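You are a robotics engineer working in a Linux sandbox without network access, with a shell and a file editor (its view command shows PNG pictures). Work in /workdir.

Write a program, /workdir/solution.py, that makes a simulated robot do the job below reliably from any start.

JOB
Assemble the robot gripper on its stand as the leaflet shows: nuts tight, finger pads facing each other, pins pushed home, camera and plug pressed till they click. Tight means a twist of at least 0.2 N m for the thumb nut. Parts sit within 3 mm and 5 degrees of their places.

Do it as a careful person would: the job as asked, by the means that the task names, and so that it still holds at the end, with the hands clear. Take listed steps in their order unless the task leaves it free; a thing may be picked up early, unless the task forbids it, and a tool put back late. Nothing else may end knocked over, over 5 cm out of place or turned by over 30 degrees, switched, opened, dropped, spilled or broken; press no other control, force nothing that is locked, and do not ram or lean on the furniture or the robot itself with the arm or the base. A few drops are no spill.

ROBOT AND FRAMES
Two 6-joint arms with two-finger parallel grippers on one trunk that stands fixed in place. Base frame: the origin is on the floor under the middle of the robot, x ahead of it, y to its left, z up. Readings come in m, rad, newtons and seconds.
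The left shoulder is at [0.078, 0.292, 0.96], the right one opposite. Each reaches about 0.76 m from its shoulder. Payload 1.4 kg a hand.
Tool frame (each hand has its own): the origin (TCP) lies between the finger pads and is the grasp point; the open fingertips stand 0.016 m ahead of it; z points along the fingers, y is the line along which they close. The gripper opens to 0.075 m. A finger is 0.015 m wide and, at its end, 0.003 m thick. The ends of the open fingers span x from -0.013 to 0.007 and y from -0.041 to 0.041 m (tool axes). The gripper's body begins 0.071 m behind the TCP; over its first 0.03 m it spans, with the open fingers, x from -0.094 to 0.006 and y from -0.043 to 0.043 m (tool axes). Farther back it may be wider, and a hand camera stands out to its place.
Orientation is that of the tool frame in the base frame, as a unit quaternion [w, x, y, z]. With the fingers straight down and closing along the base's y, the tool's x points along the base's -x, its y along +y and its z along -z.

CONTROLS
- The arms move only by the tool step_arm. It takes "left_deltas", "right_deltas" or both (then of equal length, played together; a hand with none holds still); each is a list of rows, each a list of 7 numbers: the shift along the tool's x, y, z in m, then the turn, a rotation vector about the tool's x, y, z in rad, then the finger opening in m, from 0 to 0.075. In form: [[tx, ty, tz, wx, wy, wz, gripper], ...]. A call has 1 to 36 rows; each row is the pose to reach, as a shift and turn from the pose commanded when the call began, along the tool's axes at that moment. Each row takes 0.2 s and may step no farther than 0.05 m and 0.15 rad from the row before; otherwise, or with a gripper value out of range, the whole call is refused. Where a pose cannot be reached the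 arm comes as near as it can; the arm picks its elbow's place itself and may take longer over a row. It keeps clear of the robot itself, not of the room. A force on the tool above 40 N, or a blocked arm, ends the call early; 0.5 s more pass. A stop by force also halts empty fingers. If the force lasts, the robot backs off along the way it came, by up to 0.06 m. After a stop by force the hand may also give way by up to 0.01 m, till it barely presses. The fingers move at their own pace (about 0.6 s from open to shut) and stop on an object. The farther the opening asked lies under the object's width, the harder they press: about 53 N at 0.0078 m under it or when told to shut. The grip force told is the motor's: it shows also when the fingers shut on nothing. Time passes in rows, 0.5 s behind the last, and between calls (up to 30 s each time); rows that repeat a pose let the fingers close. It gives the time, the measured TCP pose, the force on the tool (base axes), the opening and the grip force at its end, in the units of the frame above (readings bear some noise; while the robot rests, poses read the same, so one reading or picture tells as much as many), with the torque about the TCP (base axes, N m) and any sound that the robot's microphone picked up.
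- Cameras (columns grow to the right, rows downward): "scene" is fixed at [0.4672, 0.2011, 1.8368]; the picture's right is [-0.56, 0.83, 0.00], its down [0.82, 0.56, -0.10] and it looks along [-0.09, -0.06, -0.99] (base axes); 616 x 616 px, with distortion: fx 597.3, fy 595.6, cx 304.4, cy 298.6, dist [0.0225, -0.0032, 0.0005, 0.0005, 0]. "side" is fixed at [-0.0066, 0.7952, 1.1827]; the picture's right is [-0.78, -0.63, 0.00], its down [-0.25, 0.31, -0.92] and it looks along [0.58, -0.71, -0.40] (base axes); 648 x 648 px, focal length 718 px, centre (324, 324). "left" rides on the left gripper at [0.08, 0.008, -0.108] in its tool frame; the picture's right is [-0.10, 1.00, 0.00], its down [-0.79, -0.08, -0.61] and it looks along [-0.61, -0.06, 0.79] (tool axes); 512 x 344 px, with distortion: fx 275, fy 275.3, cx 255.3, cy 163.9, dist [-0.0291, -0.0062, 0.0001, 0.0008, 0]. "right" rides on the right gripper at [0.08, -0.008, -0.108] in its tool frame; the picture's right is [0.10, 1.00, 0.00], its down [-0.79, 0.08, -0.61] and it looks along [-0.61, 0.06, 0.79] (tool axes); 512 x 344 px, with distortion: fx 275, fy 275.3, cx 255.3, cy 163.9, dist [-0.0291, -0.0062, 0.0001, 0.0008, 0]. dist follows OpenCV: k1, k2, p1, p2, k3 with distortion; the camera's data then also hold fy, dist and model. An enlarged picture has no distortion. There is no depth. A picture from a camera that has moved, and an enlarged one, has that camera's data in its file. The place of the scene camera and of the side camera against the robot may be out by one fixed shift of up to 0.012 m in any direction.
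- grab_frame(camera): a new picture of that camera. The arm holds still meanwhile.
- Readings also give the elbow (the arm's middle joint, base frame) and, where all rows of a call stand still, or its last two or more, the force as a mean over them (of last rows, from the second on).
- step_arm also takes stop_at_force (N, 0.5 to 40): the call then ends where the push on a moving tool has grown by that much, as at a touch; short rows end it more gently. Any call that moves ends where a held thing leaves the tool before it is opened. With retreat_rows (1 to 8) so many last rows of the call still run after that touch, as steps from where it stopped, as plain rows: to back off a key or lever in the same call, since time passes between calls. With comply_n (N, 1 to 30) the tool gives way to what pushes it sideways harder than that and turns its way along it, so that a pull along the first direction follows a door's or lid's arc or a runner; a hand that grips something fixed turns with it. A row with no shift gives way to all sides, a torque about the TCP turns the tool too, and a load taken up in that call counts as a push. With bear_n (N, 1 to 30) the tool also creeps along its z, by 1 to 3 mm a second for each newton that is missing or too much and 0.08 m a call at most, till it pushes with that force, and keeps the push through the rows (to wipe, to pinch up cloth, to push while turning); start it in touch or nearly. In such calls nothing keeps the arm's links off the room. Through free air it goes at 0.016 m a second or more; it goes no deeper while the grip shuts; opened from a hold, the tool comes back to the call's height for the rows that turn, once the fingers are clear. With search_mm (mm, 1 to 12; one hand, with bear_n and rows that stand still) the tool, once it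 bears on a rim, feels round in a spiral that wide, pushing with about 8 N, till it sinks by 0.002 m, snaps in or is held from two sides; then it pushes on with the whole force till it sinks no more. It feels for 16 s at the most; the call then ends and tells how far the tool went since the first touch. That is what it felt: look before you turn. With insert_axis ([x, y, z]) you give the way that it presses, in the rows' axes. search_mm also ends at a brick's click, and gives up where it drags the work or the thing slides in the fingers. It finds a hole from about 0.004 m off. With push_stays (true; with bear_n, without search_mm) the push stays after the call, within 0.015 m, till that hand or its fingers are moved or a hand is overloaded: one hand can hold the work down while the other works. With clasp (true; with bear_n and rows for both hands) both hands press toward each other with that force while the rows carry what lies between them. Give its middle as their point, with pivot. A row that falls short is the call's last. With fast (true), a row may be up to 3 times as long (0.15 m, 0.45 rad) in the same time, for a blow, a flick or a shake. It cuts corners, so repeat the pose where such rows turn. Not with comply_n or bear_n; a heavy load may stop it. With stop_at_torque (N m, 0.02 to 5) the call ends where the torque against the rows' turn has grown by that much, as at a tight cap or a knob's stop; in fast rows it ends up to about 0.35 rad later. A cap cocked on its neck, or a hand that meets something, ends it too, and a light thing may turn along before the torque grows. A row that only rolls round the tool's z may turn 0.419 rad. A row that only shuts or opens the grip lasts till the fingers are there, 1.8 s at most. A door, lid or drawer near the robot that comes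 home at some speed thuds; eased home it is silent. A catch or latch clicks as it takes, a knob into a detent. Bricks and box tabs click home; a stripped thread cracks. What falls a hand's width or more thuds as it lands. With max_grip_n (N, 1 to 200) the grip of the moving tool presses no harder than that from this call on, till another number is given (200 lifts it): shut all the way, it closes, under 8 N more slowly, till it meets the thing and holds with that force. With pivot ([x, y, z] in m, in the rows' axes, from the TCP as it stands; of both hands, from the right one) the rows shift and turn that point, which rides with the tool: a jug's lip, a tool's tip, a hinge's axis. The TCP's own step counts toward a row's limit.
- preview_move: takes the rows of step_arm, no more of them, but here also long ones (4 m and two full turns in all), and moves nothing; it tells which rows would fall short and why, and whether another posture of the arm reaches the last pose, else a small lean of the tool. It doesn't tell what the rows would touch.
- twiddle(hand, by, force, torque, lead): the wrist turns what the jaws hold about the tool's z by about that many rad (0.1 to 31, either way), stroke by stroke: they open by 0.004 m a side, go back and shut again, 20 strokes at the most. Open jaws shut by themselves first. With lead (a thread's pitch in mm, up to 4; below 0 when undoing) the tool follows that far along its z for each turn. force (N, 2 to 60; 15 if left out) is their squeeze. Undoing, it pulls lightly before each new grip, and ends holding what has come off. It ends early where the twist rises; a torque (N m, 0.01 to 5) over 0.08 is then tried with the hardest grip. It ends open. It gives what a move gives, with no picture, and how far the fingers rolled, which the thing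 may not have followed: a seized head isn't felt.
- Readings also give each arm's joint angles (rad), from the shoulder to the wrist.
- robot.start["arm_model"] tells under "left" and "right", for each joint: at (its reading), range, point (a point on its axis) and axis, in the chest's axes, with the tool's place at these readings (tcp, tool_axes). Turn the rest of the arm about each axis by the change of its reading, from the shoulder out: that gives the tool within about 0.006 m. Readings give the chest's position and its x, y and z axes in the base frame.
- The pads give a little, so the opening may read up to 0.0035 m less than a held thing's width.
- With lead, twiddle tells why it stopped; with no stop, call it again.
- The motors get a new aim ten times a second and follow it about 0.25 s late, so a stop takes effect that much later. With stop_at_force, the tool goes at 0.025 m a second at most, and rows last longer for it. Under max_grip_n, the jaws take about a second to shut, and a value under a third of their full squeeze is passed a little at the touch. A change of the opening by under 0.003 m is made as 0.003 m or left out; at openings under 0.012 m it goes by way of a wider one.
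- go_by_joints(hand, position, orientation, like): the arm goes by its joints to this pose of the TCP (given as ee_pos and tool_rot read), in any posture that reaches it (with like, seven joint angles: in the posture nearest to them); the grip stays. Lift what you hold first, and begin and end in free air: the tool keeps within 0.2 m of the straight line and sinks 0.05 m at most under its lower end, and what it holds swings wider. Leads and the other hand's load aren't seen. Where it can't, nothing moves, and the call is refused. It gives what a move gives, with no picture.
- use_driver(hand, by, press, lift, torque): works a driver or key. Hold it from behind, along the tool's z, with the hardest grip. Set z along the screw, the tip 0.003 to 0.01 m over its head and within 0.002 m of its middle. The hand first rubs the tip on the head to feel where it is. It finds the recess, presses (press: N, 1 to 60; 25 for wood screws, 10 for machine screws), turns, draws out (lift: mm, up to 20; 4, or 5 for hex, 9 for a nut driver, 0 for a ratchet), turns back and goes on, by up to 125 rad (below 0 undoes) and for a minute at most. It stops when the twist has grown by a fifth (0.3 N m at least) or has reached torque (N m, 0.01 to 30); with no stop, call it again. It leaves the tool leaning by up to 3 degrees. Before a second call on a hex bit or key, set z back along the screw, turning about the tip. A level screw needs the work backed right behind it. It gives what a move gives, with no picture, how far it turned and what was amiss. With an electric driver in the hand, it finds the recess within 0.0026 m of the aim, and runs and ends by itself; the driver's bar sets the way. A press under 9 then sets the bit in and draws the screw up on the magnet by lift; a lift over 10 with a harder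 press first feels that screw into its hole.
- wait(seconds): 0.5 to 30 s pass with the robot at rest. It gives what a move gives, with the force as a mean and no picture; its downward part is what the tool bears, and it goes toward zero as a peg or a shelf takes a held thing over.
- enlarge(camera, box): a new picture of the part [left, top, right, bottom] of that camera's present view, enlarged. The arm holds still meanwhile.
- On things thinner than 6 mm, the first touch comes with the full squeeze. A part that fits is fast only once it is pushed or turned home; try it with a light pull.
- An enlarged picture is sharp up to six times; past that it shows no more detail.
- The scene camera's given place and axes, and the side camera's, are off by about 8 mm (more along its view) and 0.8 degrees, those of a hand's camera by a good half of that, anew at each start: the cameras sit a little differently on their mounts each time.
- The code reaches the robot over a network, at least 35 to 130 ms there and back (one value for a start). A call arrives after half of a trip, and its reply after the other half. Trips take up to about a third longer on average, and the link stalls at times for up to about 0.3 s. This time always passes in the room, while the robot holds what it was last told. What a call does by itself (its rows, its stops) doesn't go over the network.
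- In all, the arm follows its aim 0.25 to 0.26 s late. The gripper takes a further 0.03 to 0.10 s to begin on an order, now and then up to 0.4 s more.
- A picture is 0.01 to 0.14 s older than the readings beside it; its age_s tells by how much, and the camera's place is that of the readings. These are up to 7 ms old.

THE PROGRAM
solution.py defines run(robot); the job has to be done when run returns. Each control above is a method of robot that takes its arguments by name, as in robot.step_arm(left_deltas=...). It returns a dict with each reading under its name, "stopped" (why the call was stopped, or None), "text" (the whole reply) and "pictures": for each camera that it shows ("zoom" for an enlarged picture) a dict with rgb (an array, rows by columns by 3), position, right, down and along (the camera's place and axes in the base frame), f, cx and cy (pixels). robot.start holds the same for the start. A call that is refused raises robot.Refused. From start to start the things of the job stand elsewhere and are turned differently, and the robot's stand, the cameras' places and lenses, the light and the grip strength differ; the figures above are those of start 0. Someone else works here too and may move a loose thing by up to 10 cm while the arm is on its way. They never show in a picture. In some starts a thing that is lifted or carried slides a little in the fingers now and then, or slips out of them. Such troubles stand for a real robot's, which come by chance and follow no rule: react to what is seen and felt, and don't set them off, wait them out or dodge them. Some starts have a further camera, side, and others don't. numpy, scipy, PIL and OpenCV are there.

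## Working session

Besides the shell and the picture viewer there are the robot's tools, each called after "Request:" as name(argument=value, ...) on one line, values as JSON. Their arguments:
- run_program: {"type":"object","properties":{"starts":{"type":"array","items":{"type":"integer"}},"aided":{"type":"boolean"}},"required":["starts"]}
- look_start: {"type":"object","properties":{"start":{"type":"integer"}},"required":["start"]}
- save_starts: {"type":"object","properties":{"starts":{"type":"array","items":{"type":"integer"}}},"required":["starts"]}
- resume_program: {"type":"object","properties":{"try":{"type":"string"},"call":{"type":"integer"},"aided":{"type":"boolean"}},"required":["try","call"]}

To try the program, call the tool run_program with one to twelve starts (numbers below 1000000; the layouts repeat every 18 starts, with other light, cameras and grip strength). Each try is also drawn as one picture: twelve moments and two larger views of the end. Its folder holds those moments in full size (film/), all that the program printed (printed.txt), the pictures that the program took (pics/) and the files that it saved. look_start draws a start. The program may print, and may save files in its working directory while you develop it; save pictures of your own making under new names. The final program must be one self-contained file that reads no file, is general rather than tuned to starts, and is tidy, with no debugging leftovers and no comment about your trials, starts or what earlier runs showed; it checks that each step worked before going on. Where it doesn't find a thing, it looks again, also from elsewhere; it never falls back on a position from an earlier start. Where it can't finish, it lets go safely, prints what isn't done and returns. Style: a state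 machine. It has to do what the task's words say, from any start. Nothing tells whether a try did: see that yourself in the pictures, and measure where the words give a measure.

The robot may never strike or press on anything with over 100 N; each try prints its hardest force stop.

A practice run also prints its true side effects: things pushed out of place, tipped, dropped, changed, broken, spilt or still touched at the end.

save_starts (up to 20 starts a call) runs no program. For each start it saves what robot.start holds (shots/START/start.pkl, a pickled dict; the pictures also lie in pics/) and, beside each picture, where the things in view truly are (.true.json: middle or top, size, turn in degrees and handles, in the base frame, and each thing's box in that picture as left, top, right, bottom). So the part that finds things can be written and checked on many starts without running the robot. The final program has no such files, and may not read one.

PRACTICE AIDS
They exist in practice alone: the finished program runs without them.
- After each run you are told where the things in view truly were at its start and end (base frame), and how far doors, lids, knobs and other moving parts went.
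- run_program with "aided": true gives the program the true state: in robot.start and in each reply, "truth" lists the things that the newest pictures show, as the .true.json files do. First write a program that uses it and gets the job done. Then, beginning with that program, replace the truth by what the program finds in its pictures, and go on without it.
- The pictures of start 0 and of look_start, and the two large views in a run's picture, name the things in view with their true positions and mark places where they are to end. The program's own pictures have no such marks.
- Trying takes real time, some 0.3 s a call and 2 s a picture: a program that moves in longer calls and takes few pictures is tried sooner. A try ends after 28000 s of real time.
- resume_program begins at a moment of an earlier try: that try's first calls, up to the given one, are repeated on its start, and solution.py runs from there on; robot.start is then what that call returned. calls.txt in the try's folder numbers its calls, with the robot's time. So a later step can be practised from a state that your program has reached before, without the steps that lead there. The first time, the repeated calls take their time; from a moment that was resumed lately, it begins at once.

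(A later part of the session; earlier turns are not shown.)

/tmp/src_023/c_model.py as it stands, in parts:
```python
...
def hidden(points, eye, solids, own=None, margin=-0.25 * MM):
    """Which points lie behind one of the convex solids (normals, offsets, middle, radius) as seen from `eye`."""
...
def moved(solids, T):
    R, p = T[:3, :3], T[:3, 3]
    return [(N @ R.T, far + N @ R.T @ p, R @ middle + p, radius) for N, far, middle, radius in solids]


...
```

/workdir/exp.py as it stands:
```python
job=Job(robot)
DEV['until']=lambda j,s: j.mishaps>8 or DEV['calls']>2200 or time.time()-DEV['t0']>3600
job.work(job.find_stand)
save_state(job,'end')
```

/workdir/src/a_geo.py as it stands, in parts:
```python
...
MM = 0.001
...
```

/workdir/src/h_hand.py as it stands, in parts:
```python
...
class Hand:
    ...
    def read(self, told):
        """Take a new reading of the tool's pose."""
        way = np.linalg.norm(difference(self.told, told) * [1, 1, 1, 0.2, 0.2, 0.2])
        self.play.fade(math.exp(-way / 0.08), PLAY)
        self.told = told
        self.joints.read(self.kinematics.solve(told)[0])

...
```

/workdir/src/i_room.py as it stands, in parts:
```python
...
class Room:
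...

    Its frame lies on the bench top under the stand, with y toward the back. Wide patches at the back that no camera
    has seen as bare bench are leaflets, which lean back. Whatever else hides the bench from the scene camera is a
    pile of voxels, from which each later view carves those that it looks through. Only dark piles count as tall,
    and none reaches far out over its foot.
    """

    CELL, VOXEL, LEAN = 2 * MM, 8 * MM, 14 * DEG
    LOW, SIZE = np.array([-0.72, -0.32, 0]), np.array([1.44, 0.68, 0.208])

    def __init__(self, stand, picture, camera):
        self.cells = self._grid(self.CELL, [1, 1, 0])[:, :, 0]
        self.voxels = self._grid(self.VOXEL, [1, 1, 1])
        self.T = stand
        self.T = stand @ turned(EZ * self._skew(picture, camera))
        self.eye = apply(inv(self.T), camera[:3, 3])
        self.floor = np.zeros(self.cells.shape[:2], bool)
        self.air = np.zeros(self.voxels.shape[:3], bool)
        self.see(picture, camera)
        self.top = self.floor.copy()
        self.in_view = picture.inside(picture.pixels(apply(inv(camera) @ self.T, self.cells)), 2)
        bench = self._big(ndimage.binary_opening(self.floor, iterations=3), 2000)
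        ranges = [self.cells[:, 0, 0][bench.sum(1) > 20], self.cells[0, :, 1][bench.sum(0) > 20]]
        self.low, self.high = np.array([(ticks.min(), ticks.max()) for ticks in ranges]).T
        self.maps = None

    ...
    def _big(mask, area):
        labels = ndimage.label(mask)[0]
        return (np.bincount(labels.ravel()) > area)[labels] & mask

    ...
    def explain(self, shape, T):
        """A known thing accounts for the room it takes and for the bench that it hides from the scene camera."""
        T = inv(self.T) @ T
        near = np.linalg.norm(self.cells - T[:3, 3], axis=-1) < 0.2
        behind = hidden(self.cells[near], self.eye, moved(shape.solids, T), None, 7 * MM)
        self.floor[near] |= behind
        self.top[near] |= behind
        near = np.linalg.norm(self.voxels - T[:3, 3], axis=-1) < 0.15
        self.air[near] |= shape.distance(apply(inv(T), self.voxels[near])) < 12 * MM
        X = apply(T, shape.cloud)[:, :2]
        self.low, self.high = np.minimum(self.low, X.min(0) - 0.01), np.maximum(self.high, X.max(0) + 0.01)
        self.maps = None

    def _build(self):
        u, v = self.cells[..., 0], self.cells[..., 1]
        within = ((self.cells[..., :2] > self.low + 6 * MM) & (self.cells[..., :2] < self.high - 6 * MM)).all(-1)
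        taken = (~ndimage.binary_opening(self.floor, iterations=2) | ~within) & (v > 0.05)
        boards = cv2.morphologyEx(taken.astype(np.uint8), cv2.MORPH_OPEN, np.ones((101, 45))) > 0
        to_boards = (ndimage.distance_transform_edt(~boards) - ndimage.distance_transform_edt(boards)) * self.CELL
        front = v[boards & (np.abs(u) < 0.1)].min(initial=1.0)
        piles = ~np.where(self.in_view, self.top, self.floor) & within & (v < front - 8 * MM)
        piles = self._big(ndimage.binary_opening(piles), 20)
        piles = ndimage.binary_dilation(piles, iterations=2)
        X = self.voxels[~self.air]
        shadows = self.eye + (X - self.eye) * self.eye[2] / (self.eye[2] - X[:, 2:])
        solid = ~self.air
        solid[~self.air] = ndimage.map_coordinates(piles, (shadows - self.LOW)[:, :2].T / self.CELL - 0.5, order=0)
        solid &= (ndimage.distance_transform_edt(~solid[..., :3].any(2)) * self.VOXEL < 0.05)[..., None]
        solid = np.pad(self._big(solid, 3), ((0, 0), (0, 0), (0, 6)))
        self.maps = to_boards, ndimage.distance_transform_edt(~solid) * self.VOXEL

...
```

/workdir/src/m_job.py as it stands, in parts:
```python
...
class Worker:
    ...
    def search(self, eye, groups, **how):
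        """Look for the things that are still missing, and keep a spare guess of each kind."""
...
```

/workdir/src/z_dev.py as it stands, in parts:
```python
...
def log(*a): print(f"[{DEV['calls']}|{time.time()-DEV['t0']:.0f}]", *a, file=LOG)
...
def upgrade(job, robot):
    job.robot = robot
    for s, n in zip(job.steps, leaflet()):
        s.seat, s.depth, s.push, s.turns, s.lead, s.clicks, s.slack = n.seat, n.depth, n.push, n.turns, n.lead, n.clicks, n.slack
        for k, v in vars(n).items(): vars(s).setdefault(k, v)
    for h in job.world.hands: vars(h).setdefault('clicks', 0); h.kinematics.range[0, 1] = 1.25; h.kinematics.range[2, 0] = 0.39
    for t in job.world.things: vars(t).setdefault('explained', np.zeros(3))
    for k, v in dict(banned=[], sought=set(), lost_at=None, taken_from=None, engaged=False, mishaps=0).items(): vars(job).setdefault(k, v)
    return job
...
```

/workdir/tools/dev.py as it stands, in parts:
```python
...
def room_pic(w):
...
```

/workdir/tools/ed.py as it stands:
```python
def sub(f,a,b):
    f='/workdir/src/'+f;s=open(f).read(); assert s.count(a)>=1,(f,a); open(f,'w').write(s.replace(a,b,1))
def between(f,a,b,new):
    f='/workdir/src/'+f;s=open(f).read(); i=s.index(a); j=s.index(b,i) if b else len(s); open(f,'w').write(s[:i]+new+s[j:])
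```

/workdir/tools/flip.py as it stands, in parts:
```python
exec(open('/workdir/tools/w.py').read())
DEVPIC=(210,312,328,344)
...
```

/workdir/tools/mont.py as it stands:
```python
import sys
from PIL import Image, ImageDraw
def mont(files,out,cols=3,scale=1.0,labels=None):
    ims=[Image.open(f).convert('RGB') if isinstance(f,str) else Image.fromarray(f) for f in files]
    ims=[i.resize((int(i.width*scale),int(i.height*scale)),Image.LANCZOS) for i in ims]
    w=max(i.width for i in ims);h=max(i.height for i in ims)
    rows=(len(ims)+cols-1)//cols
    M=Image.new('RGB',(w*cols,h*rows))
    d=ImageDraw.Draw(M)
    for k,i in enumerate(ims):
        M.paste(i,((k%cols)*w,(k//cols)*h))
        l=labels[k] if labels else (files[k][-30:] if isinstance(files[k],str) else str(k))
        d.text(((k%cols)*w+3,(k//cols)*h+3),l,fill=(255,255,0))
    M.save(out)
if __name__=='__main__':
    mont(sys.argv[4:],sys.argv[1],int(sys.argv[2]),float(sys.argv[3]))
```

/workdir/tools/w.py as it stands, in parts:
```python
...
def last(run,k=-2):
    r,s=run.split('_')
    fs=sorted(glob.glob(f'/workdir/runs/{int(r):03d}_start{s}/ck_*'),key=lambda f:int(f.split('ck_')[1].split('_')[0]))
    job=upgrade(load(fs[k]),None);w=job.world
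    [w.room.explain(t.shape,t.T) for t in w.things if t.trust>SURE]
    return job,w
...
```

```bash
cd /workdir && cat src/g_fit.py src/b_kin.py src/a_geo.py; cat tools/w.py tools/st.py tools/lg.sh tools/ed.py
```

```text
# ---------------------------------------------------------------- fitting a shape to a picture

def coarseness(radius, reach=0):
    """How far to shrink a picture to look for a thing of this radius within this reach (pixels)."""
    need = max(radius / 20, reach / BORDER)
    return next((shrink for shrink in (1, 2, 3, 4, 6, 8, 12) if shrink >= need), 16)


def slide(picture, shape, M, S, blockers, shrink):
    """The best score that sliding the shape over the picture finds, given the covariance S of M, and its pose."""
    sight = Sight(picture, shape, M, blockers, 1.5 * shrink)
    if len(sight.X) < 8:
        return 0.0, M
    A = sight.motion(M).mean(0)
    C = A @ S @ A.T + np.eye(2) * shrink ** 2 / 4
    reach = int(min(3 * math.sqrt(np.linalg.eigvalsh(C)[1]) / shrink + 1, BORDER))
    shifts = np.stack(np.meshgrid(*[np.arange(-reach, reach + 1) * shrink] * 2), -1)
    scores = shift_scores(picture, sight.probes(M, shrink), reach, shrink)
    scores = scores - 0.025 * (shifts @ np.linalg.inv(C) * shifts).sum(-1)
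    best = np.unravel_index(scores.argmax(), scores.shape)
    return float(scores[best]), nudge(M, S @ A.T @ np.linalg.solve(C, shifts[best]))


class Fit:
    """A shape fitted to a picture, from its expected pose M in the camera's frame and the covariance S of that.

    `support` is the share of its edges that were found, `likeness` tells how well its colours fit, `shown` is the
    length of the edges that should show (m) and `surprise` the squared distance from M in deviations.
    """

    def __init__(self, picture, shape, M, S, blockers=(), begin=None):
        self.picture, self.M = picture, M if begin is None else begin
        self.support = self.likeness = self.surprise = self.merit = 0.0
        self.H, self.g = np.zeros((6, 6)), np.zeros(6)
        S = S + spread(0.02, 0.02)
        sight = self.sight = Sight(picture, shape, self.M, blockers)
        self.shown = len(sight.X) * sight.length
        if len(sight.X) < 10:
            self.shown = 0.0
            return
        radius = np.linalg.norm(np.ptp(sight.X, axis=0)) / 2
        finest = max(1.2, 0.3 * MM * sight.scale)
        width = 2.0 * coarseness(radius * sight.scale)
        if begin is None:
            B = sight.motion(M)
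            wobble = math.sqrt(((B @ S) * B).sum() / len(B))
            if wobble > 2 * finest:
                self.M = self._rough(shape, S, blockers, B, coarseness(radius * sight.scale, 2 * wobble))
            width = min(width, 1.5 * wobble)
        prior = np.linalg.inv(S)
        while True:
            width = max(width, finest)
            sight = self.sight = Sight(picture, shape, self.M, blockers)
            sight.look(self.M, 2.5 * width)
            for _ in range(3):
                H, g = sight.equations(self.M, width)
                self.M = nudge(self.M, np.linalg.solve(H + prior, g - prior @ difference(M, self.M)))
            if width == finest:
                break
            width /= 2
        if len(sight.X) < 10:
            self.shown = 0.0
            return
        H, g = sight.equations(self.M, width)
        self.H, self.g = self._tempered(H, g, radius)
        self.support, self.likeness = sight.support(self.M, 1.3 * width), sight.likeness(self.M)
        self.shown = len(sight.X) * sight.length
        self.surprise = float(difference(M, self.M) @ np.linalg.solve(S + self.bias, difference(M, self.M)))
        self.merit = self.support * (0.4 + 0.6 * self.likeness)

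    def place_only(self):
        """Normal equations that tell no more than where in the picture the shape is."""
        A = self.sight.motion(self.M).mean(0)
        blur = 1.5 + 0.02 * np.linalg.norm(np.ptp(self.sight.X, axis=0)) * self.sight.scale
        return A.T @ A / blur ** 2, np.zeros(6)

    def _rough(self, shape, S, blockers, B, shrink):
        """Slide the shape over the picture, for several values of its most doubtful other motion."""
        A = B.mean(0)
        rest = S - S @ A.T @ np.linalg.solve(A @ S @ A.T + np.eye(2), A @ S)
        sizes, ways = np.linalg.eig(rest @ np.einsum("nij,nik->jk", B, B) / len(B))
        way, size = ways[:, sizes.real.argmax()].real, math.sqrt(max(sizes.real.max(), 1e-9))
        way = way * size / math.sqrt(((B @ way) ** 2).sum() / len(B))
        count = min(int(size / shrink + 0.3), 5)
        tries = []
        for k in np.linspace(-2, 2, 2 * count + 1) if count else [0]:
            score, M = slide(self.picture, shape, nudge(self.M, k * way), S, blockers, shrink)
            tries.append((score - 0.025 * k * k, M))
        return max(tries, key=lambda entry: entry[0])[1]

    def _tempered(self, H, g, radius):
        """Edges are never seen quite where they are, however many samples agree."""
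        blur = 0.06 * MM + 0.15 / self.sight.scale
        middle = self.sight.X.mean(0)
        view = middle - self.sight.eye
        bias = np.zeros((6, 6))
        bias[:3, :3] = np.eye(3) * blur ** 2 + np.outer(view, view) * ((blur / radius) ** 2 + 0.001 ** 2)
        bias[3:, 3:] = np.eye(3) * ((1.5 * blur / radius) ** 2 + 0.001 ** 2)
        A = adjoint(pose(middle))
        self.bias = A @ bias @ A.T
        soften = np.linalg.inv(np.eye(6) + H @ self.bias)
        return soften @ H, soften @ g


def at_rest(kind, T, shift, turn, rise=0.2, tilt=0.3):
    """The covariance of a pose T that is doubtful along the bench (mm, degrees) and far less so out of it."""
    A = adjoint(inv(T) @ pose(apply(T, kind.middle)))
    return A @ spread([shift, shift, rise], [tilt, tilt, turn]) @ A.T


def laid_flat(kind, T):
    """The pose at rest on the bench that is nearest to T."""
    up = max(kind.rests + kind.rare_rests, key=lambda axis: axis @ T[2, :3])
    turn = T[:3, :3] @ kind.resting(up, 0, (0, 0))[:3, :3].T
    return kind.resting(up, heading(turn[:, 0]), apply(T, kind.middle))


def hunt(picture, camera, kind, spot, reach, blockers, thorough=False, rise=0.0):
    """The best fit of a resting thing of this kind within about `reach` mm of a spot; `camera` is the camera's pose.

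    A thorough hunt also tries the rarer ways to rest, and whether the thing leans on something.
    """
    blockers = in_the_way(blockers, apply(inv(camera), spot), kind.radius + reach * MM)
    camera = pose(-EZ * rise) @ camera
    shrink = coarseness(kind.radius * picture.f / np.linalg.norm(camera[:3, 3] - [*spot[:2], BENCH]) * 1.2)
    tries = []
    for up in kind.rests + kind.rare_rests * thorough:
        upright = abs(up[2]) == 1
        count = 1 if upright and kind.spin == 0 else 30 // (kind.spin if upright else 1)
        for yaw in np.arange(count) * 12 * DEG:
            T = kind.resting(up, yaw, spot)
            score, M = slide(picture, kind.shape, inv(camera) @ T, at_rest(kind, T, reach / 2, 0.1), blockers, shrink)
            tries.append((score, laid_flat(kind, camera @ M)))
    tries.sort(key=lambda entry: -entry[0])

    def fit(T, *doubt):
        return Fit(picture, kind.shape, inv(camera) @ T, at_rest(kind, T, 6, 12, *doubt), blockers, inv(camera) @ T)

    tried = []
    for score, T in tries:
        if len(tried) < 4 + 2 * thorough and score > 0.7 * tries[0][0] > 0:
            tried += [T] * all(angle(inv(T) @ other) > 20 * DEG for other in tried)
    fits = sorted((fit(T, 0.8, 0.5) for T in tried), key=lambda entry: -entry.merit)
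    if thorough and fits and fits[0].merit < 0.6:
        for T in [camera @ flat.M for flat in fits[:3]]:
            for tilt in (0 * EX, EX, -EX, EY, -EY):
                leaning = fit(turned(tilt * 14 * DEG, apply(T, kind.middle)) @ T, 5, 8)
                fits += [leaning] * (leaning.merit > fits[0].merit + 0.1)
    return max(fits, key=lambda entry: entry.merit, default=None)


def on_plane(picture, camera, uv, height):
    """Where the rays of some pixels meet a level plane; those that don't are sent far away."""
    rays = picture.ray(uv) @ camera[:3, :3].T
    return camera[:3, 3] + rays * (height - camera[2, 3]) / np.minimum(rays[..., 2:], -0.05)


def likely_spots(picture, camera, kind, region, rise):
    """Spots where something of this kind's size and colour stands out, best first; `region` tells where to look."""
    scale = picture.f / max((camera[2, 3] - BENCH) / max(-camera[2, 2], 0.5), 0.05)
    size = np.sort(kind.size)[1] * scale * (0.3 if kind.radius > 0.05 else 0.25)
    maps = picture.maps(1)[:, BORDER:-BORDER, BORDER:-BORDER]
    height = apply(kind.resting(kind.rests[0], 0, (0, 0)), kind.middle)[2] + rise
    spots = on_plane(picture, camera, np.stack(np.meshgrid(*map(np.arange, picture.size)), -1), height)
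    hue = {WHITE: 0.3, METAL: 0.3, BLACK: 1.5}.get(kind.colour, 2.5)
    mixed = ((1 - maps[TABLE] + hue * maps[kind.colour]) / (1 + hue) * region(spots)).astype(np.float32)
    response = cv2.GaussianBlur(mixed, (0, 0), size) - cv2.GaussianBlur(mixed, (0, 0), 2.5 * size)
    response *= cv2.GaussianBlur(maps[TABLE], (0, 0), 0.03 * scale) > 0.12
    peaks = (response == cv2.dilate(response, np.ones((2 * int(2 * size) + 3,) * 2))) & (response > 0.03)
    return spots[peaks][np.argsort(-response[peaks])]


# ---------------------------------------------------------------- kinematics

class Kinematics:
    """Closed-form kinematics of one arm, with its sizes taken from the robot's arm model."""

    JOINTS = [0, 1, 3, 4, 5, 6]
    INWARD = 1.25

    def __init__(self, model, chest):
        P = np.array(model["point"]) + chest
        A = np.array(model["axis"])
        at = np.array(model["at"])
        tool = np.array(model["tool_axes"]).T
        self.range = np.array(model["range"])[self.JOINTS]
        self.range[0, 1] = min(self.range[0, 1], self.INWARD)
        self.foot = P[0]
        self.side = float(np.sign(A[0][2]))
        self.shoulder = (np.hypot(*(P[1] - P[0])[:2]), P[1][2])
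        self.upper = np.linalg.norm(P[3] - P[1])
        self.fore = np.linalg.norm(P[4] - P[3])
        out = np.array([math.cos(self.side * at[0]), math.sin(self.side * at[0]), 0])
        self.crook = at[1] + at[3] - math.atan2((P[4] - P[3]) @ out, (P[4] - P[3])[2])
        self.range[2, 0] = self.crook + 0.15
        wrist = P[5] + A[5] * ((P[6] - P[5]) @ A[5])
        self.link = np.linalg.norm(wrist - P[4])
        self.reach = tool.T @ (np.array(model["tcp"]) + chest - wrist)

    def frames(self, q):
        """Shoulder, elbow, wrist pitch point, wrist centre and tool pose for joint angles."""
        q0, q1, q2, q3, q4, q5 = np.moveaxis(np.asarray(q, float)[..., None], -2, 0)
        c, s = np.cos(self.side * q0), np.sin(self.side * q0)
        out, across = EX * c + EY * s, EY * c - EX * s

        def way(a):
            return out * np.sin(a) + EZ * np.cos(a)

        shoulder = np.array([*self.foot[:2], self.shoulder[1]]) + out * self.shoulder[0]
        elbow = shoulder + self.upper * way(q1)
        pitch = elbow + self.fore * way(q1 + q2 - self.crook)
        link, x = way(q1 + q2 + q3), way(q1 + q2 + q3 + math.pi / 2)
        wrist = pitch + self.link * link
        z = link * np.sin(q4) + self.side * across * np.cos(q4)
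        y = across * np.sin(q4) - self.side * link * np.cos(q4)
        c, s = np.cos(self.side * q5), np.sin(self.side * q5)
        T = np.zeros(z.shape[:-1] + (4, 4))
        T[..., :3, :3] = np.stack([c * x + s * y, c * y - s * x, z], -1)
        T[..., :3, 3], T[..., 3, 3] = wrist + T[..., :3, :3] @ self.reach, 1
        return shoulder, elbow, pitch, wrist, T

    def jacobian(self, q):
        """How the tool moves in its own frame with each joint."""
        T, *others = self.frames(q + 1e-5 * np.eye(7, 6, -1))[-1]
        return np.array([difference(T, other) for other in others]).T * 1e5

    def solve(self, T, offsets=0.0):
        """Joint angles for tool poses, and how far inside its limits the arm stays (rad; below 0: out of reach).

        A nearly straight elbow or wrist counts as a limit too, since the arm then neither moves nor feels well.
        """
        R = T[..., :3, :3]
        wrist = T[..., :3, 3] - R @ self.reach - [*self.foot[:2], self.shoulder[1]]
        az = np.arctan2(wrist[..., 1], wrist[..., 0])
        c, s = np.cos(az), np.sin(az)
        total = np.arctan2(R[..., 0, 2] * c + R[..., 1, 2] * s, R[..., 2, 2]) % (2 * math.pi)
        q4 = np.arccos(np.clip(self.side * (R[..., 1, 2] * c - R[..., 0, 2] * s), -1, 1))
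        r = np.hypot(wrist[..., 0], wrist[..., 1]) - self.shoulder[0] - self.link * np.sin(total)
        h = wrist[..., 2] - self.link * np.cos(total)
        k = (r * r + h * h - self.upper ** 2 - self.fore ** 2) / (2 * self.upper * self.fore)
        bend = np.arccos(np.clip(k, -1, 1))
        q1 = np.arctan2(r, h) - np.arctan2(self.fore * np.sin(bend), self.upper + self.fore * np.cos(bend))
        q2 = bend + self.crook
        x = np.stack([c * np.cos(total), s * np.cos(total), -np.sin(total)], -1)
        q5 = self.side * np.arctan2(-(x * R[..., 1]).sum(-1), (x * R[..., 0]).sum(-1))
        q = np.stack([self.side * az, q1, q2, total - q1 - q2, q4, q5], -1) - offsets
        room = np.minimum(q - self.range[:, 0], self.range[:, 1] - q).min(-1)
        elbow = np.where(k < 1, np.minimum(bend, q[..., 2] - self.crook), 1 - k)
        return q, np.minimum(room, (np.minimum(elbow, math.pi / 2 - np.abs(q[..., 4] - math.pi / 2)) - 0.25) / 2)
import contextlib
import functools
import math

import cv2
import numpy as np
from scipy import ndimage
from scipy.spatial import ConvexHull
from scipy.spatial.transform import Rotation

MM = 0.001
DEG = math.pi / 180
EX, EY, EZ = np.eye(3)


# ---------------------------------------------------------------- poses (4 x 4 matrices)

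def unit(v):
    v = np.asarray(v, float)
    return v / (np.linalg.norm(v) + 1e-12)


def rot(v):
    return cv2.Rodrigues(np.asarray(v, float).reshape(3, 1))[0]


def rotvec(R):
    return Rotation.from_matrix(R[:3, :3]).as_rotvec()


def angle(R):
    return math.acos(min(1.0, max(-1.0, (R[0, 0] + R[1, 1] + R[2, 2] - 1) / 2)))


def pose(p=(0, 0, 0), R=None):
    T = np.eye(4)
    T[:3, 3] = p
    if R is not None:
        T[:3, :3] = R
    return T


def turned(v, about=(0, 0, 0)):
    """The motion that turns by the rotation vector v about a point."""
    R = rot(v)
    return pose(np.asarray(about, float) - R @ np.asarray(about, float), R)


def inv(T):
    return pose(-T[:3, :3].T @ T[:3, 3], T[:3, :3].T)


def apply(T, X):
    return np.asarray(X, float) @ T[:3, :3].T + T[:3, 3]


def between(A, B, s):
    """The pose a share s of the way from A to B."""
    return pose(A[:3, 3] + s * (B[:3, 3] - A[:3, 3]), A[:3, :3] @ rot(s * rotvec(A[:3, :3].T @ B[:3, :3])))


def wrap(a):
    return (a + math.pi) % (2 * math.pi) - math.pi


def heading(v):
    return math.atan2(v[1], v[0])


def quat(T):
    x, y, z, w = Rotation.from_matrix(T[:3, :3]).as_quat()
    return [float(w), float(x), float(y), float(z)]


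def hand_down(yaw, lean=(0, 0)):
    """Tool axes with the fingers down and the camera trailing the heading `yaw`, then leant by a level rotation vector."""
    return rot([lean[0], lean[1], 0]) @ rot(EZ * yaw) @ np.diag([-1.0, 1.0, -1.0])
import sys; sys.path.insert(0,'/workdir/tools')
def log(*a): pass
exec(open('/workdir/tools/dev.py').read())
src=open('/workdir/src/z_dev.py').read();exec(src[src.index('def upgrade'):src.index('def run(')])
def ck(run,calls):
    r,s=run.split('_');return upgrade(load(glob.glob(f'/workdir/runs/{int(r):03d}_start{s}/ck_{calls}_*')[0]),None)
def chain_of(p):
    tot,chain=p._search();print('total',round(tot,1))
    for k in chain or []: print(why(p,k), 'at',p.entries[k][3][:3,3],'up',p.entries[k][3][2,:3].round(1))
def best(p,pl,n=5,skew0=False):
    ids=np.array([k for k,e in enumerate(p.entries) if e[0]==pl and (not skew0 or apart(e[3],p.thing.T)<1e-4 or any(apart(e[3],p.thing.T@t)<1e-4 for t in p.thing.kind.twins()))],int)
    un=ids[~p.checked[ids]]
    for k in range(0,len(un),50): p._check(un[k:k+50])
    print(' place',pl,len(ids))
    for k in ids[np.argsort(p.cost[ids])[:n]]: print(why(p,k))
def last(run,k=-2):
    r,s=run.split('_')
    fs=sorted(glob.glob(f'/workdir/runs/{int(r):03d}_start{s}/ck_*'),key=lambda f:int(f.split('ck_')[1].split('_')[0]))
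    job=upgrade(load(fs[k]),None);w=job.world
    [w.room.explain(t.shape,t.T) for t in w.things if t.trust>SURE]
    return job,w
def moves(run):
    r,s=run.split('_');f=open(f'/workdir/runs/{int(r):03d}_start{s}/moves.pkl','rb');L={}
    while True:
        try: m=pickle.load(f);L[m['call']]=m
        except EOFError: return L
def after(run,call):
    r,s=run.split('_');ns=sorted(int(f.split('ck_')[1].split('_')[0]) for f in glob.glob(f'/workdir/runs/{int(r):03d}_start{s}/ck_*'))
    return ck(run,min(n for n in ns if n>=call))
def near(run,call,job=None):
    job=job or after(run,call);w=job.world;m=moves(run)[call];h=w.hands[m['hand']=='right'];h.joints.read(m['q'])
    X,r=h.balls(m['q'][None],m['o'],at=h.tool.T[None]);X=X[0]
    print(run,call,'q',m['q'],'aim-q',((m['aims'][-1]-m['q'])*1e3).round());print(h.tool.T[:3])
    print([(t.kind.name,round(float((d:=t.shape.distance(apply(inv(t.T),X))-r).min())*1e3,1),int(d.argmin())) for t in w.things if (t.shape.distance(apply(inv(t.T),X))-r).min()<0.03],'top',round((X[:,2]-r).min()-BENCH,4),(X[:,2]-r).argmin(),[round(float((d-r).min()),3) for d in w.room.distances(X)],round((to_trunk(X)-r).min(),3))
    return job
import sys,re,glob
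# st.py RUN[_start] : one compact line per plan
for a in sys.argv[1:]:
  r,_,s=a.partition('_')
  for d in sorted(glob.glob(f'/workdir/runs/{int(r):03d}_start{s or "*"}'),key=lambda d:int(d.split('start')[1])):
    out=[];cnt={}
    def flush():
        for k,v in cnt.items(): out.append(f'{k}{v}')
        cnt.clear()
    for l in open(d+'/log.txt'):
        m=re.match(r'\[(\d+)\|(\d+)\] (.*)',l)
        if not m:
            if 'Error' in l: out.append(l.strip()[:100])
            continue
        t,b=m[2],m[3].split()
        if not b: continue
        if b[0]=='PLAN':
            flush()
            out.append(f'| {t} {b[2][:4]} {b[3][0]}{float(b[4]):.0f}{"" if b[5]=="True" else "~"}' if b[1]!='regrip' else f'REGRIP')
        elif b[0]=='STATE' and b[1] in('find','back_off','put_back','withdraw','recover','finish','survey'): flush();out.append(b[1].upper()+(t if b[1] in('find','finish') else ''))
        elif b[:2]==['at','peck']: cnt['p']=cnt.get('p',0)+1
        elif b[:2]==['at','stroke']: cnt['s']=cnt.get('s',0)+1
        elif b[0]=='seat': flush();z=float(re.findall(r'-?\d+\.\d*',m[3])[2]);out[-1:]=[f'z{z}'] if out[-1][0]=='z' else [out[-1],f'z{z}']
        elif b[0]=='MISHAP': flush();out.append('!'+' '.join(b[1:])[:60])
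        elif 'heard:' in b: flush();out.append('"'+b[b.index('heard:')+1])
    flush();print(d.split('/')[-1],' '.join(out),'\n')
#!/bin/bash
# lg.sh RUN_start t0 t1 [regex] : log lines
d=/workdir/runs/$(printf %03d $((10#${1%%_*})))_start${1##*_}
awk -F'[][|]' -v t=$2 -v e=$3 '/^\[/ && $3>=t && $3<=e' $d/log.txt | grep -E "${4:-.}" | sed -E 's/  */ /g; s/\[ /[/g; s/ \]/]/g; s/^\[([0-9]*)\|([0-9]*)\]/\1|\2/; s/ sup / /; s/ like / /; s/ shown / /; s/ M \[[^]]*\]//' | cut -c1-${W:-140}
def sub(f,a,b):
    f='/workdir/src/'+f;s=open(f).read(); assert s.count(a)>=1,(f,a); open(f,'w').write(s.replace(a,b,1))
def between(f,a,b,new):
    f='/workdir/src/'+f;s=open(f).read(); i=s.index(a); j=s.index(b,i) if b else len(s); open(f,'w').write(s[:i]+new+s[j:])
```

```bash
cd /workdir && cat tools/dev.py; cat src/d_pic.py | head -130; ls runs/038_start51 | head -30
```

```text
import pickle,sys,time,json,glob
sys.path.insert(0,'/workdir/tools')
from mont import mont
for _f in sorted(glob.glob('/workdir/src/[a-y]_*.py')): exec(compile(open(_f).read(),_f,'exec'))
np.set_printoptions(precision=3,suppress=True,linewidth=200)
def draw(pic,fits,scale=1,gamma=0.7):
    im=cv2.resize((255*(pic.raw/255.)**gamma).astype(np.uint8),None,fx=scale,fy=scale,interpolation=cv2.INTER_CUBIC)
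    for f in fits:
        s,M=f.sight,f.M
        if not len(s.X): continue
        uv,n=s.project(M)
        w=s.misses(M,1.5)[1] if s.found is not None else np.ones(len(uv))
        for p,ww,k in zip(uv,w,s.kind):
            q=np.round((p+0.5)*scale-0.5).astype(int)
            if 0<=q[0]<im.shape[1]-1 and 0<=q[1]<im.shape[0]-1:
                im[q[1]:q[1]+2,q[0]:q[0]+2]=((0,255,0) if k!=CREASE else (0,255,255)) if ww>0.3 else (255,0,255)
    return im
class Fake:
    """scene camera from stored tiles"""
    def __init__(s,n):
        s.start,s.z=pickle.load(open(f'/workdir/data/s{n}.pkl','rb'));s.full=s.z[0][3];s.count=0
        s.f=s.full['f']*4;s.c=np.array([s.full['cx'],s.full['cy']])*4+100;s.m=np.zeros((2664,2664,3),np.uint8)
        for e in s.z:
            if e[1]=='tile':
                p=e[3];k=s.f/p['f'];A=np.array([[k,0,s.c[0]-.5-k*(p['cx']-.5)],[0,k,s.c[1]-.5-k*(p['cy']-.5)]])
                cv2.warpAffine(cv2.copyMakeBorder(p['rgb'],6,6,6,6,cv2.BORDER_REPLICATE),A-np.array([[0,0,6*k],[0,0,6*k]]),(2664,2664),s.t(),cv2.INTER_CUBIC)
                w=cv2.warpAffine(np.full((628,628),255,np.uint8),A-np.array([[0,0,6*k],[0,0,6*k]]),(2664,2664))
                w2=cv2.warpAffine(np.full((616,616),255,np.uint8),A,(2664,2664))
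                mk=((w==255)&(s.m.max(2)==0))|(w2==255);s.m[mk]=s._t[mk]
    def t(s):
        s._t=np.zeros_like(s.m);return s._t
    def grab_frame(s,camera): return {'pictures':{camera:s.full}}
    def enlarge(s,camera,box):
        s.count+=1
        k=616/(box[2]-box[0])/4;c=(np.array([s.full['cx'],s.full['cy']])-box[:2])*k*4
        A=np.array([[k,0,c[0]-.5-k*(s.c[0]-.5)],[0,k,c[1]-.5-k*(s.c[1]-.5)]])
        p={kk:s.full[kk] for kk in('position','right','down','along')};p.update(f=s.f*k,cx=c[0],cy=c[1],rgb=cv2.warpAffine(s.m,A,(616,616),flags=cv2.INTER_CUBIC))
        return {'pictures':{'zoom':p}}
def truth(n):
    T=[]
    for f in glob.glob(f'/workdir/shots/{n%18}/pics/*.true.json'):
        j=json.load(open(f));j=j if isinstance(j,list) else j.get('things',j)
        for t in j:
            if not any(t['name']==u['name'] and np.allclose(t['centre'],u['centre'],atol=.003) for u in T): T.append(t)
    return T
import io
def load(path):
    src=open('/workdir/src/z_dev.py').read()
    src=src[src.index('def _shared'):src.index('def overlay')]
    globals().setdefault('DEV',{});exec(src,globals());return load_state(path,None)
def room_pic(w):
    r=w.room;r._build();tb,tp=r.maps;low,high=r.low,r.high
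    h=((tp[:,:,:r.air.shape[2]]==0)*np.arange(1,r.air.shape[2]+1)).max(2)
    h=cv2.resize(h.astype(np.uint8),r.floor.shape[::-1],interpolation=cv2.INTER_NEAREST)
    im=np.zeros(r.floor.shape+(3,),np.uint8);im[r.floor]=(60,110,70);im[tb<=0]=(200,200,200)
    im[h>0]=cv2.applyColorMap((h*9).astype(np.uint8),cv2.COLORMAP_JET)[...,::-1][h>0]
    f=lambda X:((X[...,:2]-r.LOW[:2])/r.CELL).astype(int)
    for t in w.things:
        a=f(apply(inv(r.T)@t.T,t.shape.cloud)).clip(0,np.array(im.shape[:2])-1);im[a[:,0],a[:,1]]=(255,255,0) if t.trust>0.1 else (255,0,255)
    a,b=f(low),f(high);cv2.rectangle(im,(int(a[1]),int(a[0])),(int(b[1]),int(b[0])),(255,255,255))
    return np.ascontiguousarray(im.transpose(1,0,2)[::-1])
def why(p,k):
    place,hand,grasp,T=p.entries[k];w=p.world;h=w.hands[hand];g=p.grasps
    poses=p.places[place].tool_poses(T,g.pose[grasp],g.back[grasp]);q,room=h.reach(poses)
    X,r=h.balls(q,g.width[grasp]+2*GAP,at=poses);c=w.clearance(X,r,p.thing)
    flat=X.reshape(-1,3);R=np.tile(r,len(X));who=[((t.shape.distance(apply(inv(t.T),flat))-R).min(),t.kind.name) for t in w.things if t is not p.thing]+[((w.room.distances(flat)[0]-R).min(),'room')]
    return f'   pl{place} {h.name} cost {p.cost[k]:.1f} g {g.cost[grasp]:.1f} z {poses[0,:3,2].round(2)} room {room.min():.2f} hard {c[0].min()*1e3:.1f} {min(who)[1]} pile {c[1].min()*1e3:.1f} top {c[2].min()*1e3:.1f}'
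def why_all(p):
    for pl in (0,1):
        ids=np.array([k for k,e in enumerate(p.entries) if e[0]==pl],int)
        if len(ids):
            un=ids[~p.checked[ids]]
            for k in range(0,len(un),50): p._check(un[k:k+50])
            print('  n',len(ids),'ok',(p.cost[ids]<20).sum(),why(p,ids[p.cost[ids].argmin()]))
        else: print('  none',pl)


# ---------------------------------------------------------------- pictures

BORDER = 30


def ramp(x, low, high):
    return np.clip((x - low) / (high - low), 0, 1)


def tints(rgb):
    """How green, how warm and how light each colour value is."""
    logs = np.log(rgb + 6)
    return logs[..., 1] - (logs[..., 0] + logs[..., 2]) / 2, logs[..., 0] - logs[..., 2], rgb.mean(-1)


def colour_shares(rgb, table):
    """How much each colour value looks like each of COLOURS, given the tints of the bench top."""
    green, warm, light = tints(rgb)
    fade = light / (light + 6)
    green, warm = green - (table[0] - 0.1) * fade, warm - (table[1] + 0.06) * fade
    hue = green / warm.clip(0.1)
    top = ramp(green, 0.035, 0.06) * ramp(green, 0.4, 0.25) * ramp(light, 12, 25)
    top = top * ramp(warm - green, 0.04, -0.04) * ramp(warm, -0.45, -0.3)
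    gold = ramp(warm, 0.12, 0.35) * ramp(hue, 0.12, 0.22)
    red = ramp(warm, 0.25, 0.5) * ramp(hue, -0.12, -0.28)
    orange = ramp(warm, 0.45, 0.75) * ramp(hue, 0.24, 0.14) * ramp(hue, -0.26, -0.14)
    plain = (1 - top) * ramp(np.abs(warm), 0.5, 0.3)
    return np.stack([top, ramp(-warm, 0.35, 0.6), red, gold, np.maximum(gold, 0.6 * ramp(light, 215, 240)), orange,
                     plain * ramp(light / table[2], 0.4, 0.8), plain * ramp(light / table[2], 1.05, 0.7),
                     np.maximum(plain, 0.5 * top)])


class Picture:
    """A picture without distortion. Pixel (0, 0) is the middle of the first pixel."""

    def __init__(self, shot):
        rgb = np.ascontiguousarray(shot["rgb"])
        self.f, self.centre = float(shot["f"]), np.array([shot["cx"], shot["cy"]], float) - 0.5
        self.size = np.array(rgb.shape[1::-1])
        if any(shot.get("dist", ())):
            given = np.array([[self.f, 0, self.centre[0]], [0, shot["fy"], self.centre[1]], [0, 0, 1]])
            wanted = np.array([[self.f, 0, self.centre[0]], [0, self.f, self.centre[1]], [0, 0, 1]])
            maps = cv2.initUndistortRectifyMap(given, np.array(shot["dist"], float), None, wanted,
                                               tuple(int(n) for n in self.size), cv2.CV_32FC1)
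            rgb = cv2.remap(rgb, *maps, cv2.INTER_CUBIC, borderMode=cv2.BORDER_REPLICATE)
        U, _, V = np.linalg.svd(np.array([shot["right"], shot["down"], shot["along"]]).T)
        self.told = pose(shot["position"], U @ V)
        self.raw = rgb
        self.rgb = cv2.GaussianBlur(rgb.astype(np.float32), (0, 0), 0.6)
        self.table = [0.11, -0.03, 155.0]
        self._maps = {}

    def read_table(self, spots):
        """Take the bench top's tints from pixels of which most show it; tells whether there were enough."""
        spots = spots[self.inside(spots, 2)]
        if len(spots) < 60:
            return False
        green, warm, light = tints(self.sample(spots[:, None], cv2.blur(self.rgb, (5, 5)))[:, 0])
        likely = (light > 50) & (green > 0.02) & (green < 0.3) & (np.abs(warm) < 0.45)
        if likely.sum() < max(50, 0.3 * len(spots)):
            return False
        likely &= green > np.percentile(green[likely], 70) - 0.04
        self.table = [float(np.median(tint[likely])) for tint in (green, warm, light)]
        return True

    def pixels(self, X):
        """Where points given in the camera's frame show."""
        return X[..., :2] / np.maximum(X[..., 2:], 1e-3) * self.f + self.centre

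    def ray(self, uv):
        uv = (np.asarray(uv, float) - self.centre) / self.f
        return np.concatenate([uv, np.ones_like(uv[..., :1])], -1)

    def inside(self, uv, margin=0):
        return ((uv >= margin) & (uv <= self.size - 1 - margin)).all(-1)

    def sample(self, uv, image=None):
        flat = uv.reshape(len(uv), -1, 2).astype(np.float32)
        image = self.rgb if image is None else image
        out = cv2.remap(image, flat, None, cv2.INTER_LINEAR, borderMode=cv2.BORDER_REPLICATE)
        return out.reshape(uv.shape[:-1] + image.shape[2:])

    def maps(self, shrink):
        """At 1 / shrink of the size, with a border: a map for each colour, then for edges in six directions."""
        if shrink not in self._maps:
            small = cv2.resize(self.rgb, None, fx=1 / shrink, fy=1 / shrink, interpolation=cv2.INTER_AREA)
            logs = np.log(small + 15)
            light = logs.mean(2, keepdims=True)
            both = np.concatenate([light, 1.5 * (logs - light)], 2)
            gx, gy = cv2.Sobel(both, cv2.CV_32F, 1, 0) / 4, cv2.Sobel(both, cv2.CV_32F, 0, 1) / 4
            xx, xy, yy = (gx * gx).sum(2), (gx * gy).sum(2), (gy * gy).sum(2)
            strength = (xx + yy) / (xx + yy + 0.15 ** 2) / (xx + yy + 1e-9)
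            edges = [cv2.GaussianBlur(strength * ((xx - yy) * math.cos(2 * a) + 2 * xy * math.sin(2 * a)), (0, 0), 0.7)
                     for a in np.arange(6) * math.pi / 6]
            maps = np.concatenate([colour_shares(small, self.table), edges]).astype(np.float32)
            self._maps[shrink] = np.pad(maps, ((0, 0), (BORDER, BORDER), (BORDER, BORDER)))
        return self._maps[shrink]


class Sight:
    """One shape as one picture should show it, for its pose M in the camera's frame."""

    def __init__(self, picture, shape, M, blockers=(), spacing=3.0):
        self.picture, self.shape = picture, shape
        self.eye = inv(M)[:3, 3]
        self.blockers = moved(blockers, inv(M))
        self.scale = picture.f / max(apply(M, shape.rows[::20, :3].mean(0))[2], 0.05)
        skip = max(int(spacing / (shape.step * MM * self.scale)), 1)
        X, tangent, across, kind, colour, weight = visible_edges(shape, self.eye, self.blockers, skip)
        C = apply(M, X)
        keep = (C[:, 2] > 0.02) & picture.inside(picture.pixels(C), 3)
        self.framed = keep.mean() if len(keep) else 0.0
        self.X, self.kind, self.colour, self.weight = X[keep], kind[keep], colour[keep], weight[keep]
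        self.tangent, self.across = tangent[keep], across[keep]
        self.length = skip * shape.step * MM
        self.found = None

    def project(self, M):
        """Pixels of the edge samples, and the edges' outward normals in the picture."""
        C = apply(M, self.X)
        uv = self.picture.pixels(C)
        along = self.picture.pixels(C + 1e-4 * self.tangent @ M[:3, :3].T) - uv
        out = self.picture.pixels(C + 1e-4 * self.across @ M[:3, :3].T) - uv
        n = along[:, ::-1] * [1, -1]
        n *= np.sign((n * out).sum(1, keepdims=True)) / (np.linalg.norm(n, axis=1, keepdims=True) + 1e-12)
        return uv, n

    def paint(self, M):
calls.txt
ck_1021_choose.pkl
ck_1088_choose.pkl
ck_1114_choose.pkl
ck_1146_choose.pkl
ck_1164_choose.pkl
ck_1197_choose.pkl
ck_1215_choose.pkl
ck_1242_choose.pkl
ck_1260_choose.pkl
ck_1286_choose.pkl
ck_1316_choose.pkl
ck_1323_choose.pkl
ck_1331_choose.pkl
ck_1344_choose.pkl
ck_1360_choose.pkl
ck_1389_end.pkl
ck_200_choose.pkl
ck_214_choose.pkl
ck_236_choose.pkl
ck_290_choose.pkl
ck_339_choose.pkl
ck_403_choose.pkl
ck_453_choose.pkl
ck_576_choose.pkl
ck_621_choose.pkl
ck_762_choose.pkl
ck_814_choose.pkl
ck_845_choose.pkl
ck_895_choose.pkl
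```

```bash
cd /workdir && export OMP_NUM_THREADS=1 && cat > /tmp/rp.py <<'E'
exec(open('/workdir/tools/w.py').read())
ims=[]
for s in (44,46,47,48,49,50,51,53,63,70):
    job,w=last(f'38_{s}')
    im=room_pic(w)[:, 130:620].copy();cv2.putText(im,str(s),(5,20),0,0.7,(255,255,255),2);ims.append(im)
cv2.imwrite('v/a.png',np.vstack([np.hstack(ims[k:k+3]+[ims[0]*0]*(3-len(ims[k:k+3]))) for k in range(0,10,3)])[...,::-1])
E
python3 /tmp/rp.py
```

```text
(no output)
```

View /workdir/v/a.png

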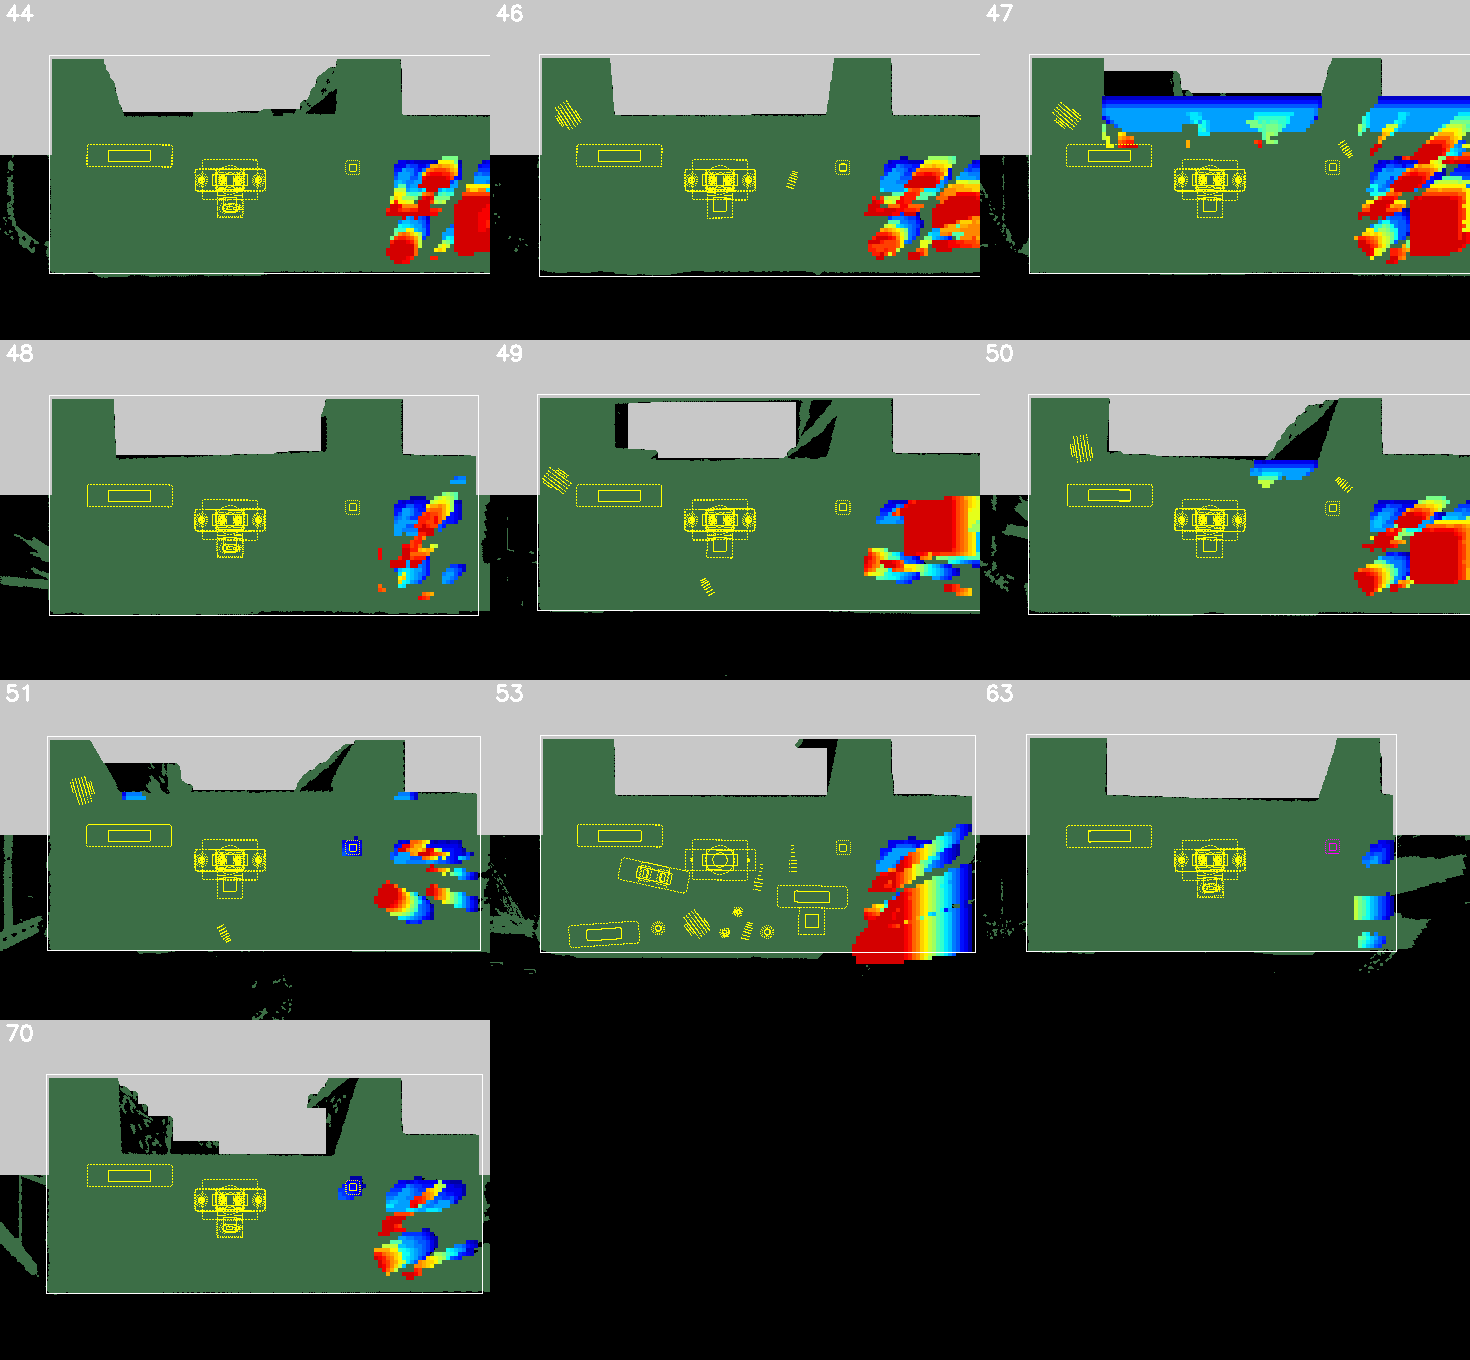

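```bash
cd /workdir && cat > /tmp/fs.py <<'E'
import re,glob,numpy as np,collections
D=collections.defaultdict(list)
for d in sorted(glob.glob('/workdir/runs/03[68]_start*')):
    st=None;prev=''
    for l in open(d+'/log.txt'):
        m=re.match(r'\[(\d+)\|(\d+)\] (.*)',l)
        if not m: continue
        b=m[3].split()
        if b and b[0]=='STATE': st=b[1];shut=False
        if b and b[0]=='mv':
            F=np.array(re.search(r' F \[([^\]]*)\]',l)[1].replace(',',' ').split(),float)
            rows=np.array(re.search(r'\[([^\]]*)\]',m[3])[1].split(),float)
            if st=='take' and rows[-1]==0: shut=True
            if st in('take','set_down','survey','bring','find') and not shut: D[st].append((np.linalg.norm(F),d[-7:],m[1],m[2],F,int(b[2])))
for k,v in D.items():
    a=np.array([x[0] for x in v]);print(k,len(a),np.percentile(a,[50,90,97,99]).round(1))
    if k in('take','set_down'): print('  ',[(round(x[0]),x[1][-2:],x[2]) for x in sorted(v,key=lambda x:-x[0])[:25]])
E
python3 /tmp/fs.py
```

```text
survey 142 [2.8 6.4 7.5 8.3]
take 1813 [ 2.8  8.1 11.2 17.6]
   [(34, '63', '1288'), (33, '63', '1287'), (32, '63', '1285'), (30, '63', '1283'), (30, '63', '1286'), (26, '63', '1282'), (25, '63', '381'), (24, '63', '1281'), (24, '63', '380'), (24, '51', '1315'), (23, '63', '1280'), (21, '63', '1278'), (21, '63', '379'), (19, '51', '1389'), (19, '51', '1314'), (19, '44', '770'), (18, '51', '1212'), (18, '51', '1313'), (18, '51', '1312'), (18, '63', '1277'), (17, '51', '1259'), (17, '63', '378'), (17, '51', '1309'), (16, '51', '1161'), (16, '63', '1276')]
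bring 151 [ 4.8  8.2 10.2 11.1]
set_down 426 [ 2.5  6.2 25.  30.9]
   [(35, '51', '399'), (32, '51', '387'), (32, '51', '395'), (32, '51', '393'), (31, '51', '391'), (31, '51', '386'), (31, '51', '398'), (31, '51', '392'), (30, '51', '397'), (30, '51', '396'), (29, '51', '390'), (29, '51', '385'), (28, '51', '388'), (24, '51', '376'), (22, '51', '400'), (14, '51', '382'), (10, '47', '1134'), (9, '63', '287'), (9, '47', '1126'), (9, '48', '317'), (9, '40', '767'), (9, '49', '596'), (9, '40', '771'), (8, '43', '1241'), (8, '49', '594')]
find 59 [3.3 6.5 8.3 9.6]
```

```bash
cd /workdir && cp -r src /workdir/src_038 && cat > /tmp/e1.py <<'E'
exec(open('/workdir/tools/ed.py').read())
# room
sub('i_room.py','''        self.top = self.floor.copy()
''','''        self.top, self.shaded = self.floor.copy(), np.zeros_like(self.floor)
''')
sub('i_room.py','''        behind = hidden(self.cells[near], self.eye, moved(shape.solids, T), None, 7 * MM)
        self.floor[near] |= behind
        self.top[near] |= behind
''','''        self.shaded[near] |= hidden(self.cells[near], self.eye, moved(shape.solids, T), None, 7 * MM)
''')
between('i_room.py','    def _build(self):','        piles = self._big(','''    def _leaflet(self):
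        """The cells that the leaflet behind the stand covers: it fills a gap of its own size in the bare bench."""
        size, (u, v) = self.floor.shape[::-1], self.cells[..., :2].transpose(2, 0, 1)
        behind, best = (np.abs(u) < 0.06) & (v > 0.14) & (v < 0.25), (-np.inf, None)
        for turn in range(-4, 5):
            A = cv2.getRotationMatrix2D(tuple(np.argwhere(behind).mean(0)[::-1]), turn, 1)
            floor = cv2.warpAffine(self.floor.astype(np.float32), A, size)
            inner, outer = (cv2.boxFilter(floor, -1, tuple(self.LEAFLET + rim), normalize=False) for rim in (0, 10))
            scores = np.where(behind, outer - 1.5 * inner, -np.inf)
            if scores.max() > best[0]:
                cover = cv2.dilate((scores == scores.max()).astype(np.uint8), np.ones(self.LEAFLET[::-1]))
                best = scores.max(), cv2.warpAffine(cover, A, size, flags=cv2.WARP_INVERSE_MAP) > 0
        return best[1]

    def _build(self):
        u, v = self.cells[..., 0], self.cells[..., 1]
        within = ((self.cells[..., :2] > self.low + 6 * MM) & (self.cells[..., :2] < self.high - 6 * MM)).all(-1)
        leaflet = self._leaflet()
        front = v[leaflet].min()
        taken = (~ndimage.binary_opening(self.floor | self.shaded, iterations=2) | ~within | leaflet) & (v > 0.05)
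        boards = leaflet | (cv2.morphologyEx(taken.astype(np.uint8), cv2.MORPH_OPEN, np.ones((101, 45))) > 0)
        to_boards = (ndimage.distance_transform_edt(~boards) - ndimage.distance_transform_edt(boards)) * self.CELL
        piles = ~np.where(self.in_view, self.top, self.floor) & ~self.shaded & within & (v < front - 8 * MM)
''')
sub('i_room.py','''    LOW, SIZE =''','''    LEAFLET = np.array([61, 211])
    LOW, SIZE =''')
sub('z_dev.py','''    for t in job.world.things: vars(t)''','''    if job.world.room: vars(job.world.room).setdefault('shaded', np.zeros_like(job.world.room.floor))
    for t in job.world.things: vars(t)''')
E
python3 /tmp/e1.py && export OMP_NUM_THREADS=1 && time python3 /tmp/rp.py
```

```text
real	0m5.338s
user	0m4.709s
sys	0m0.575s
```

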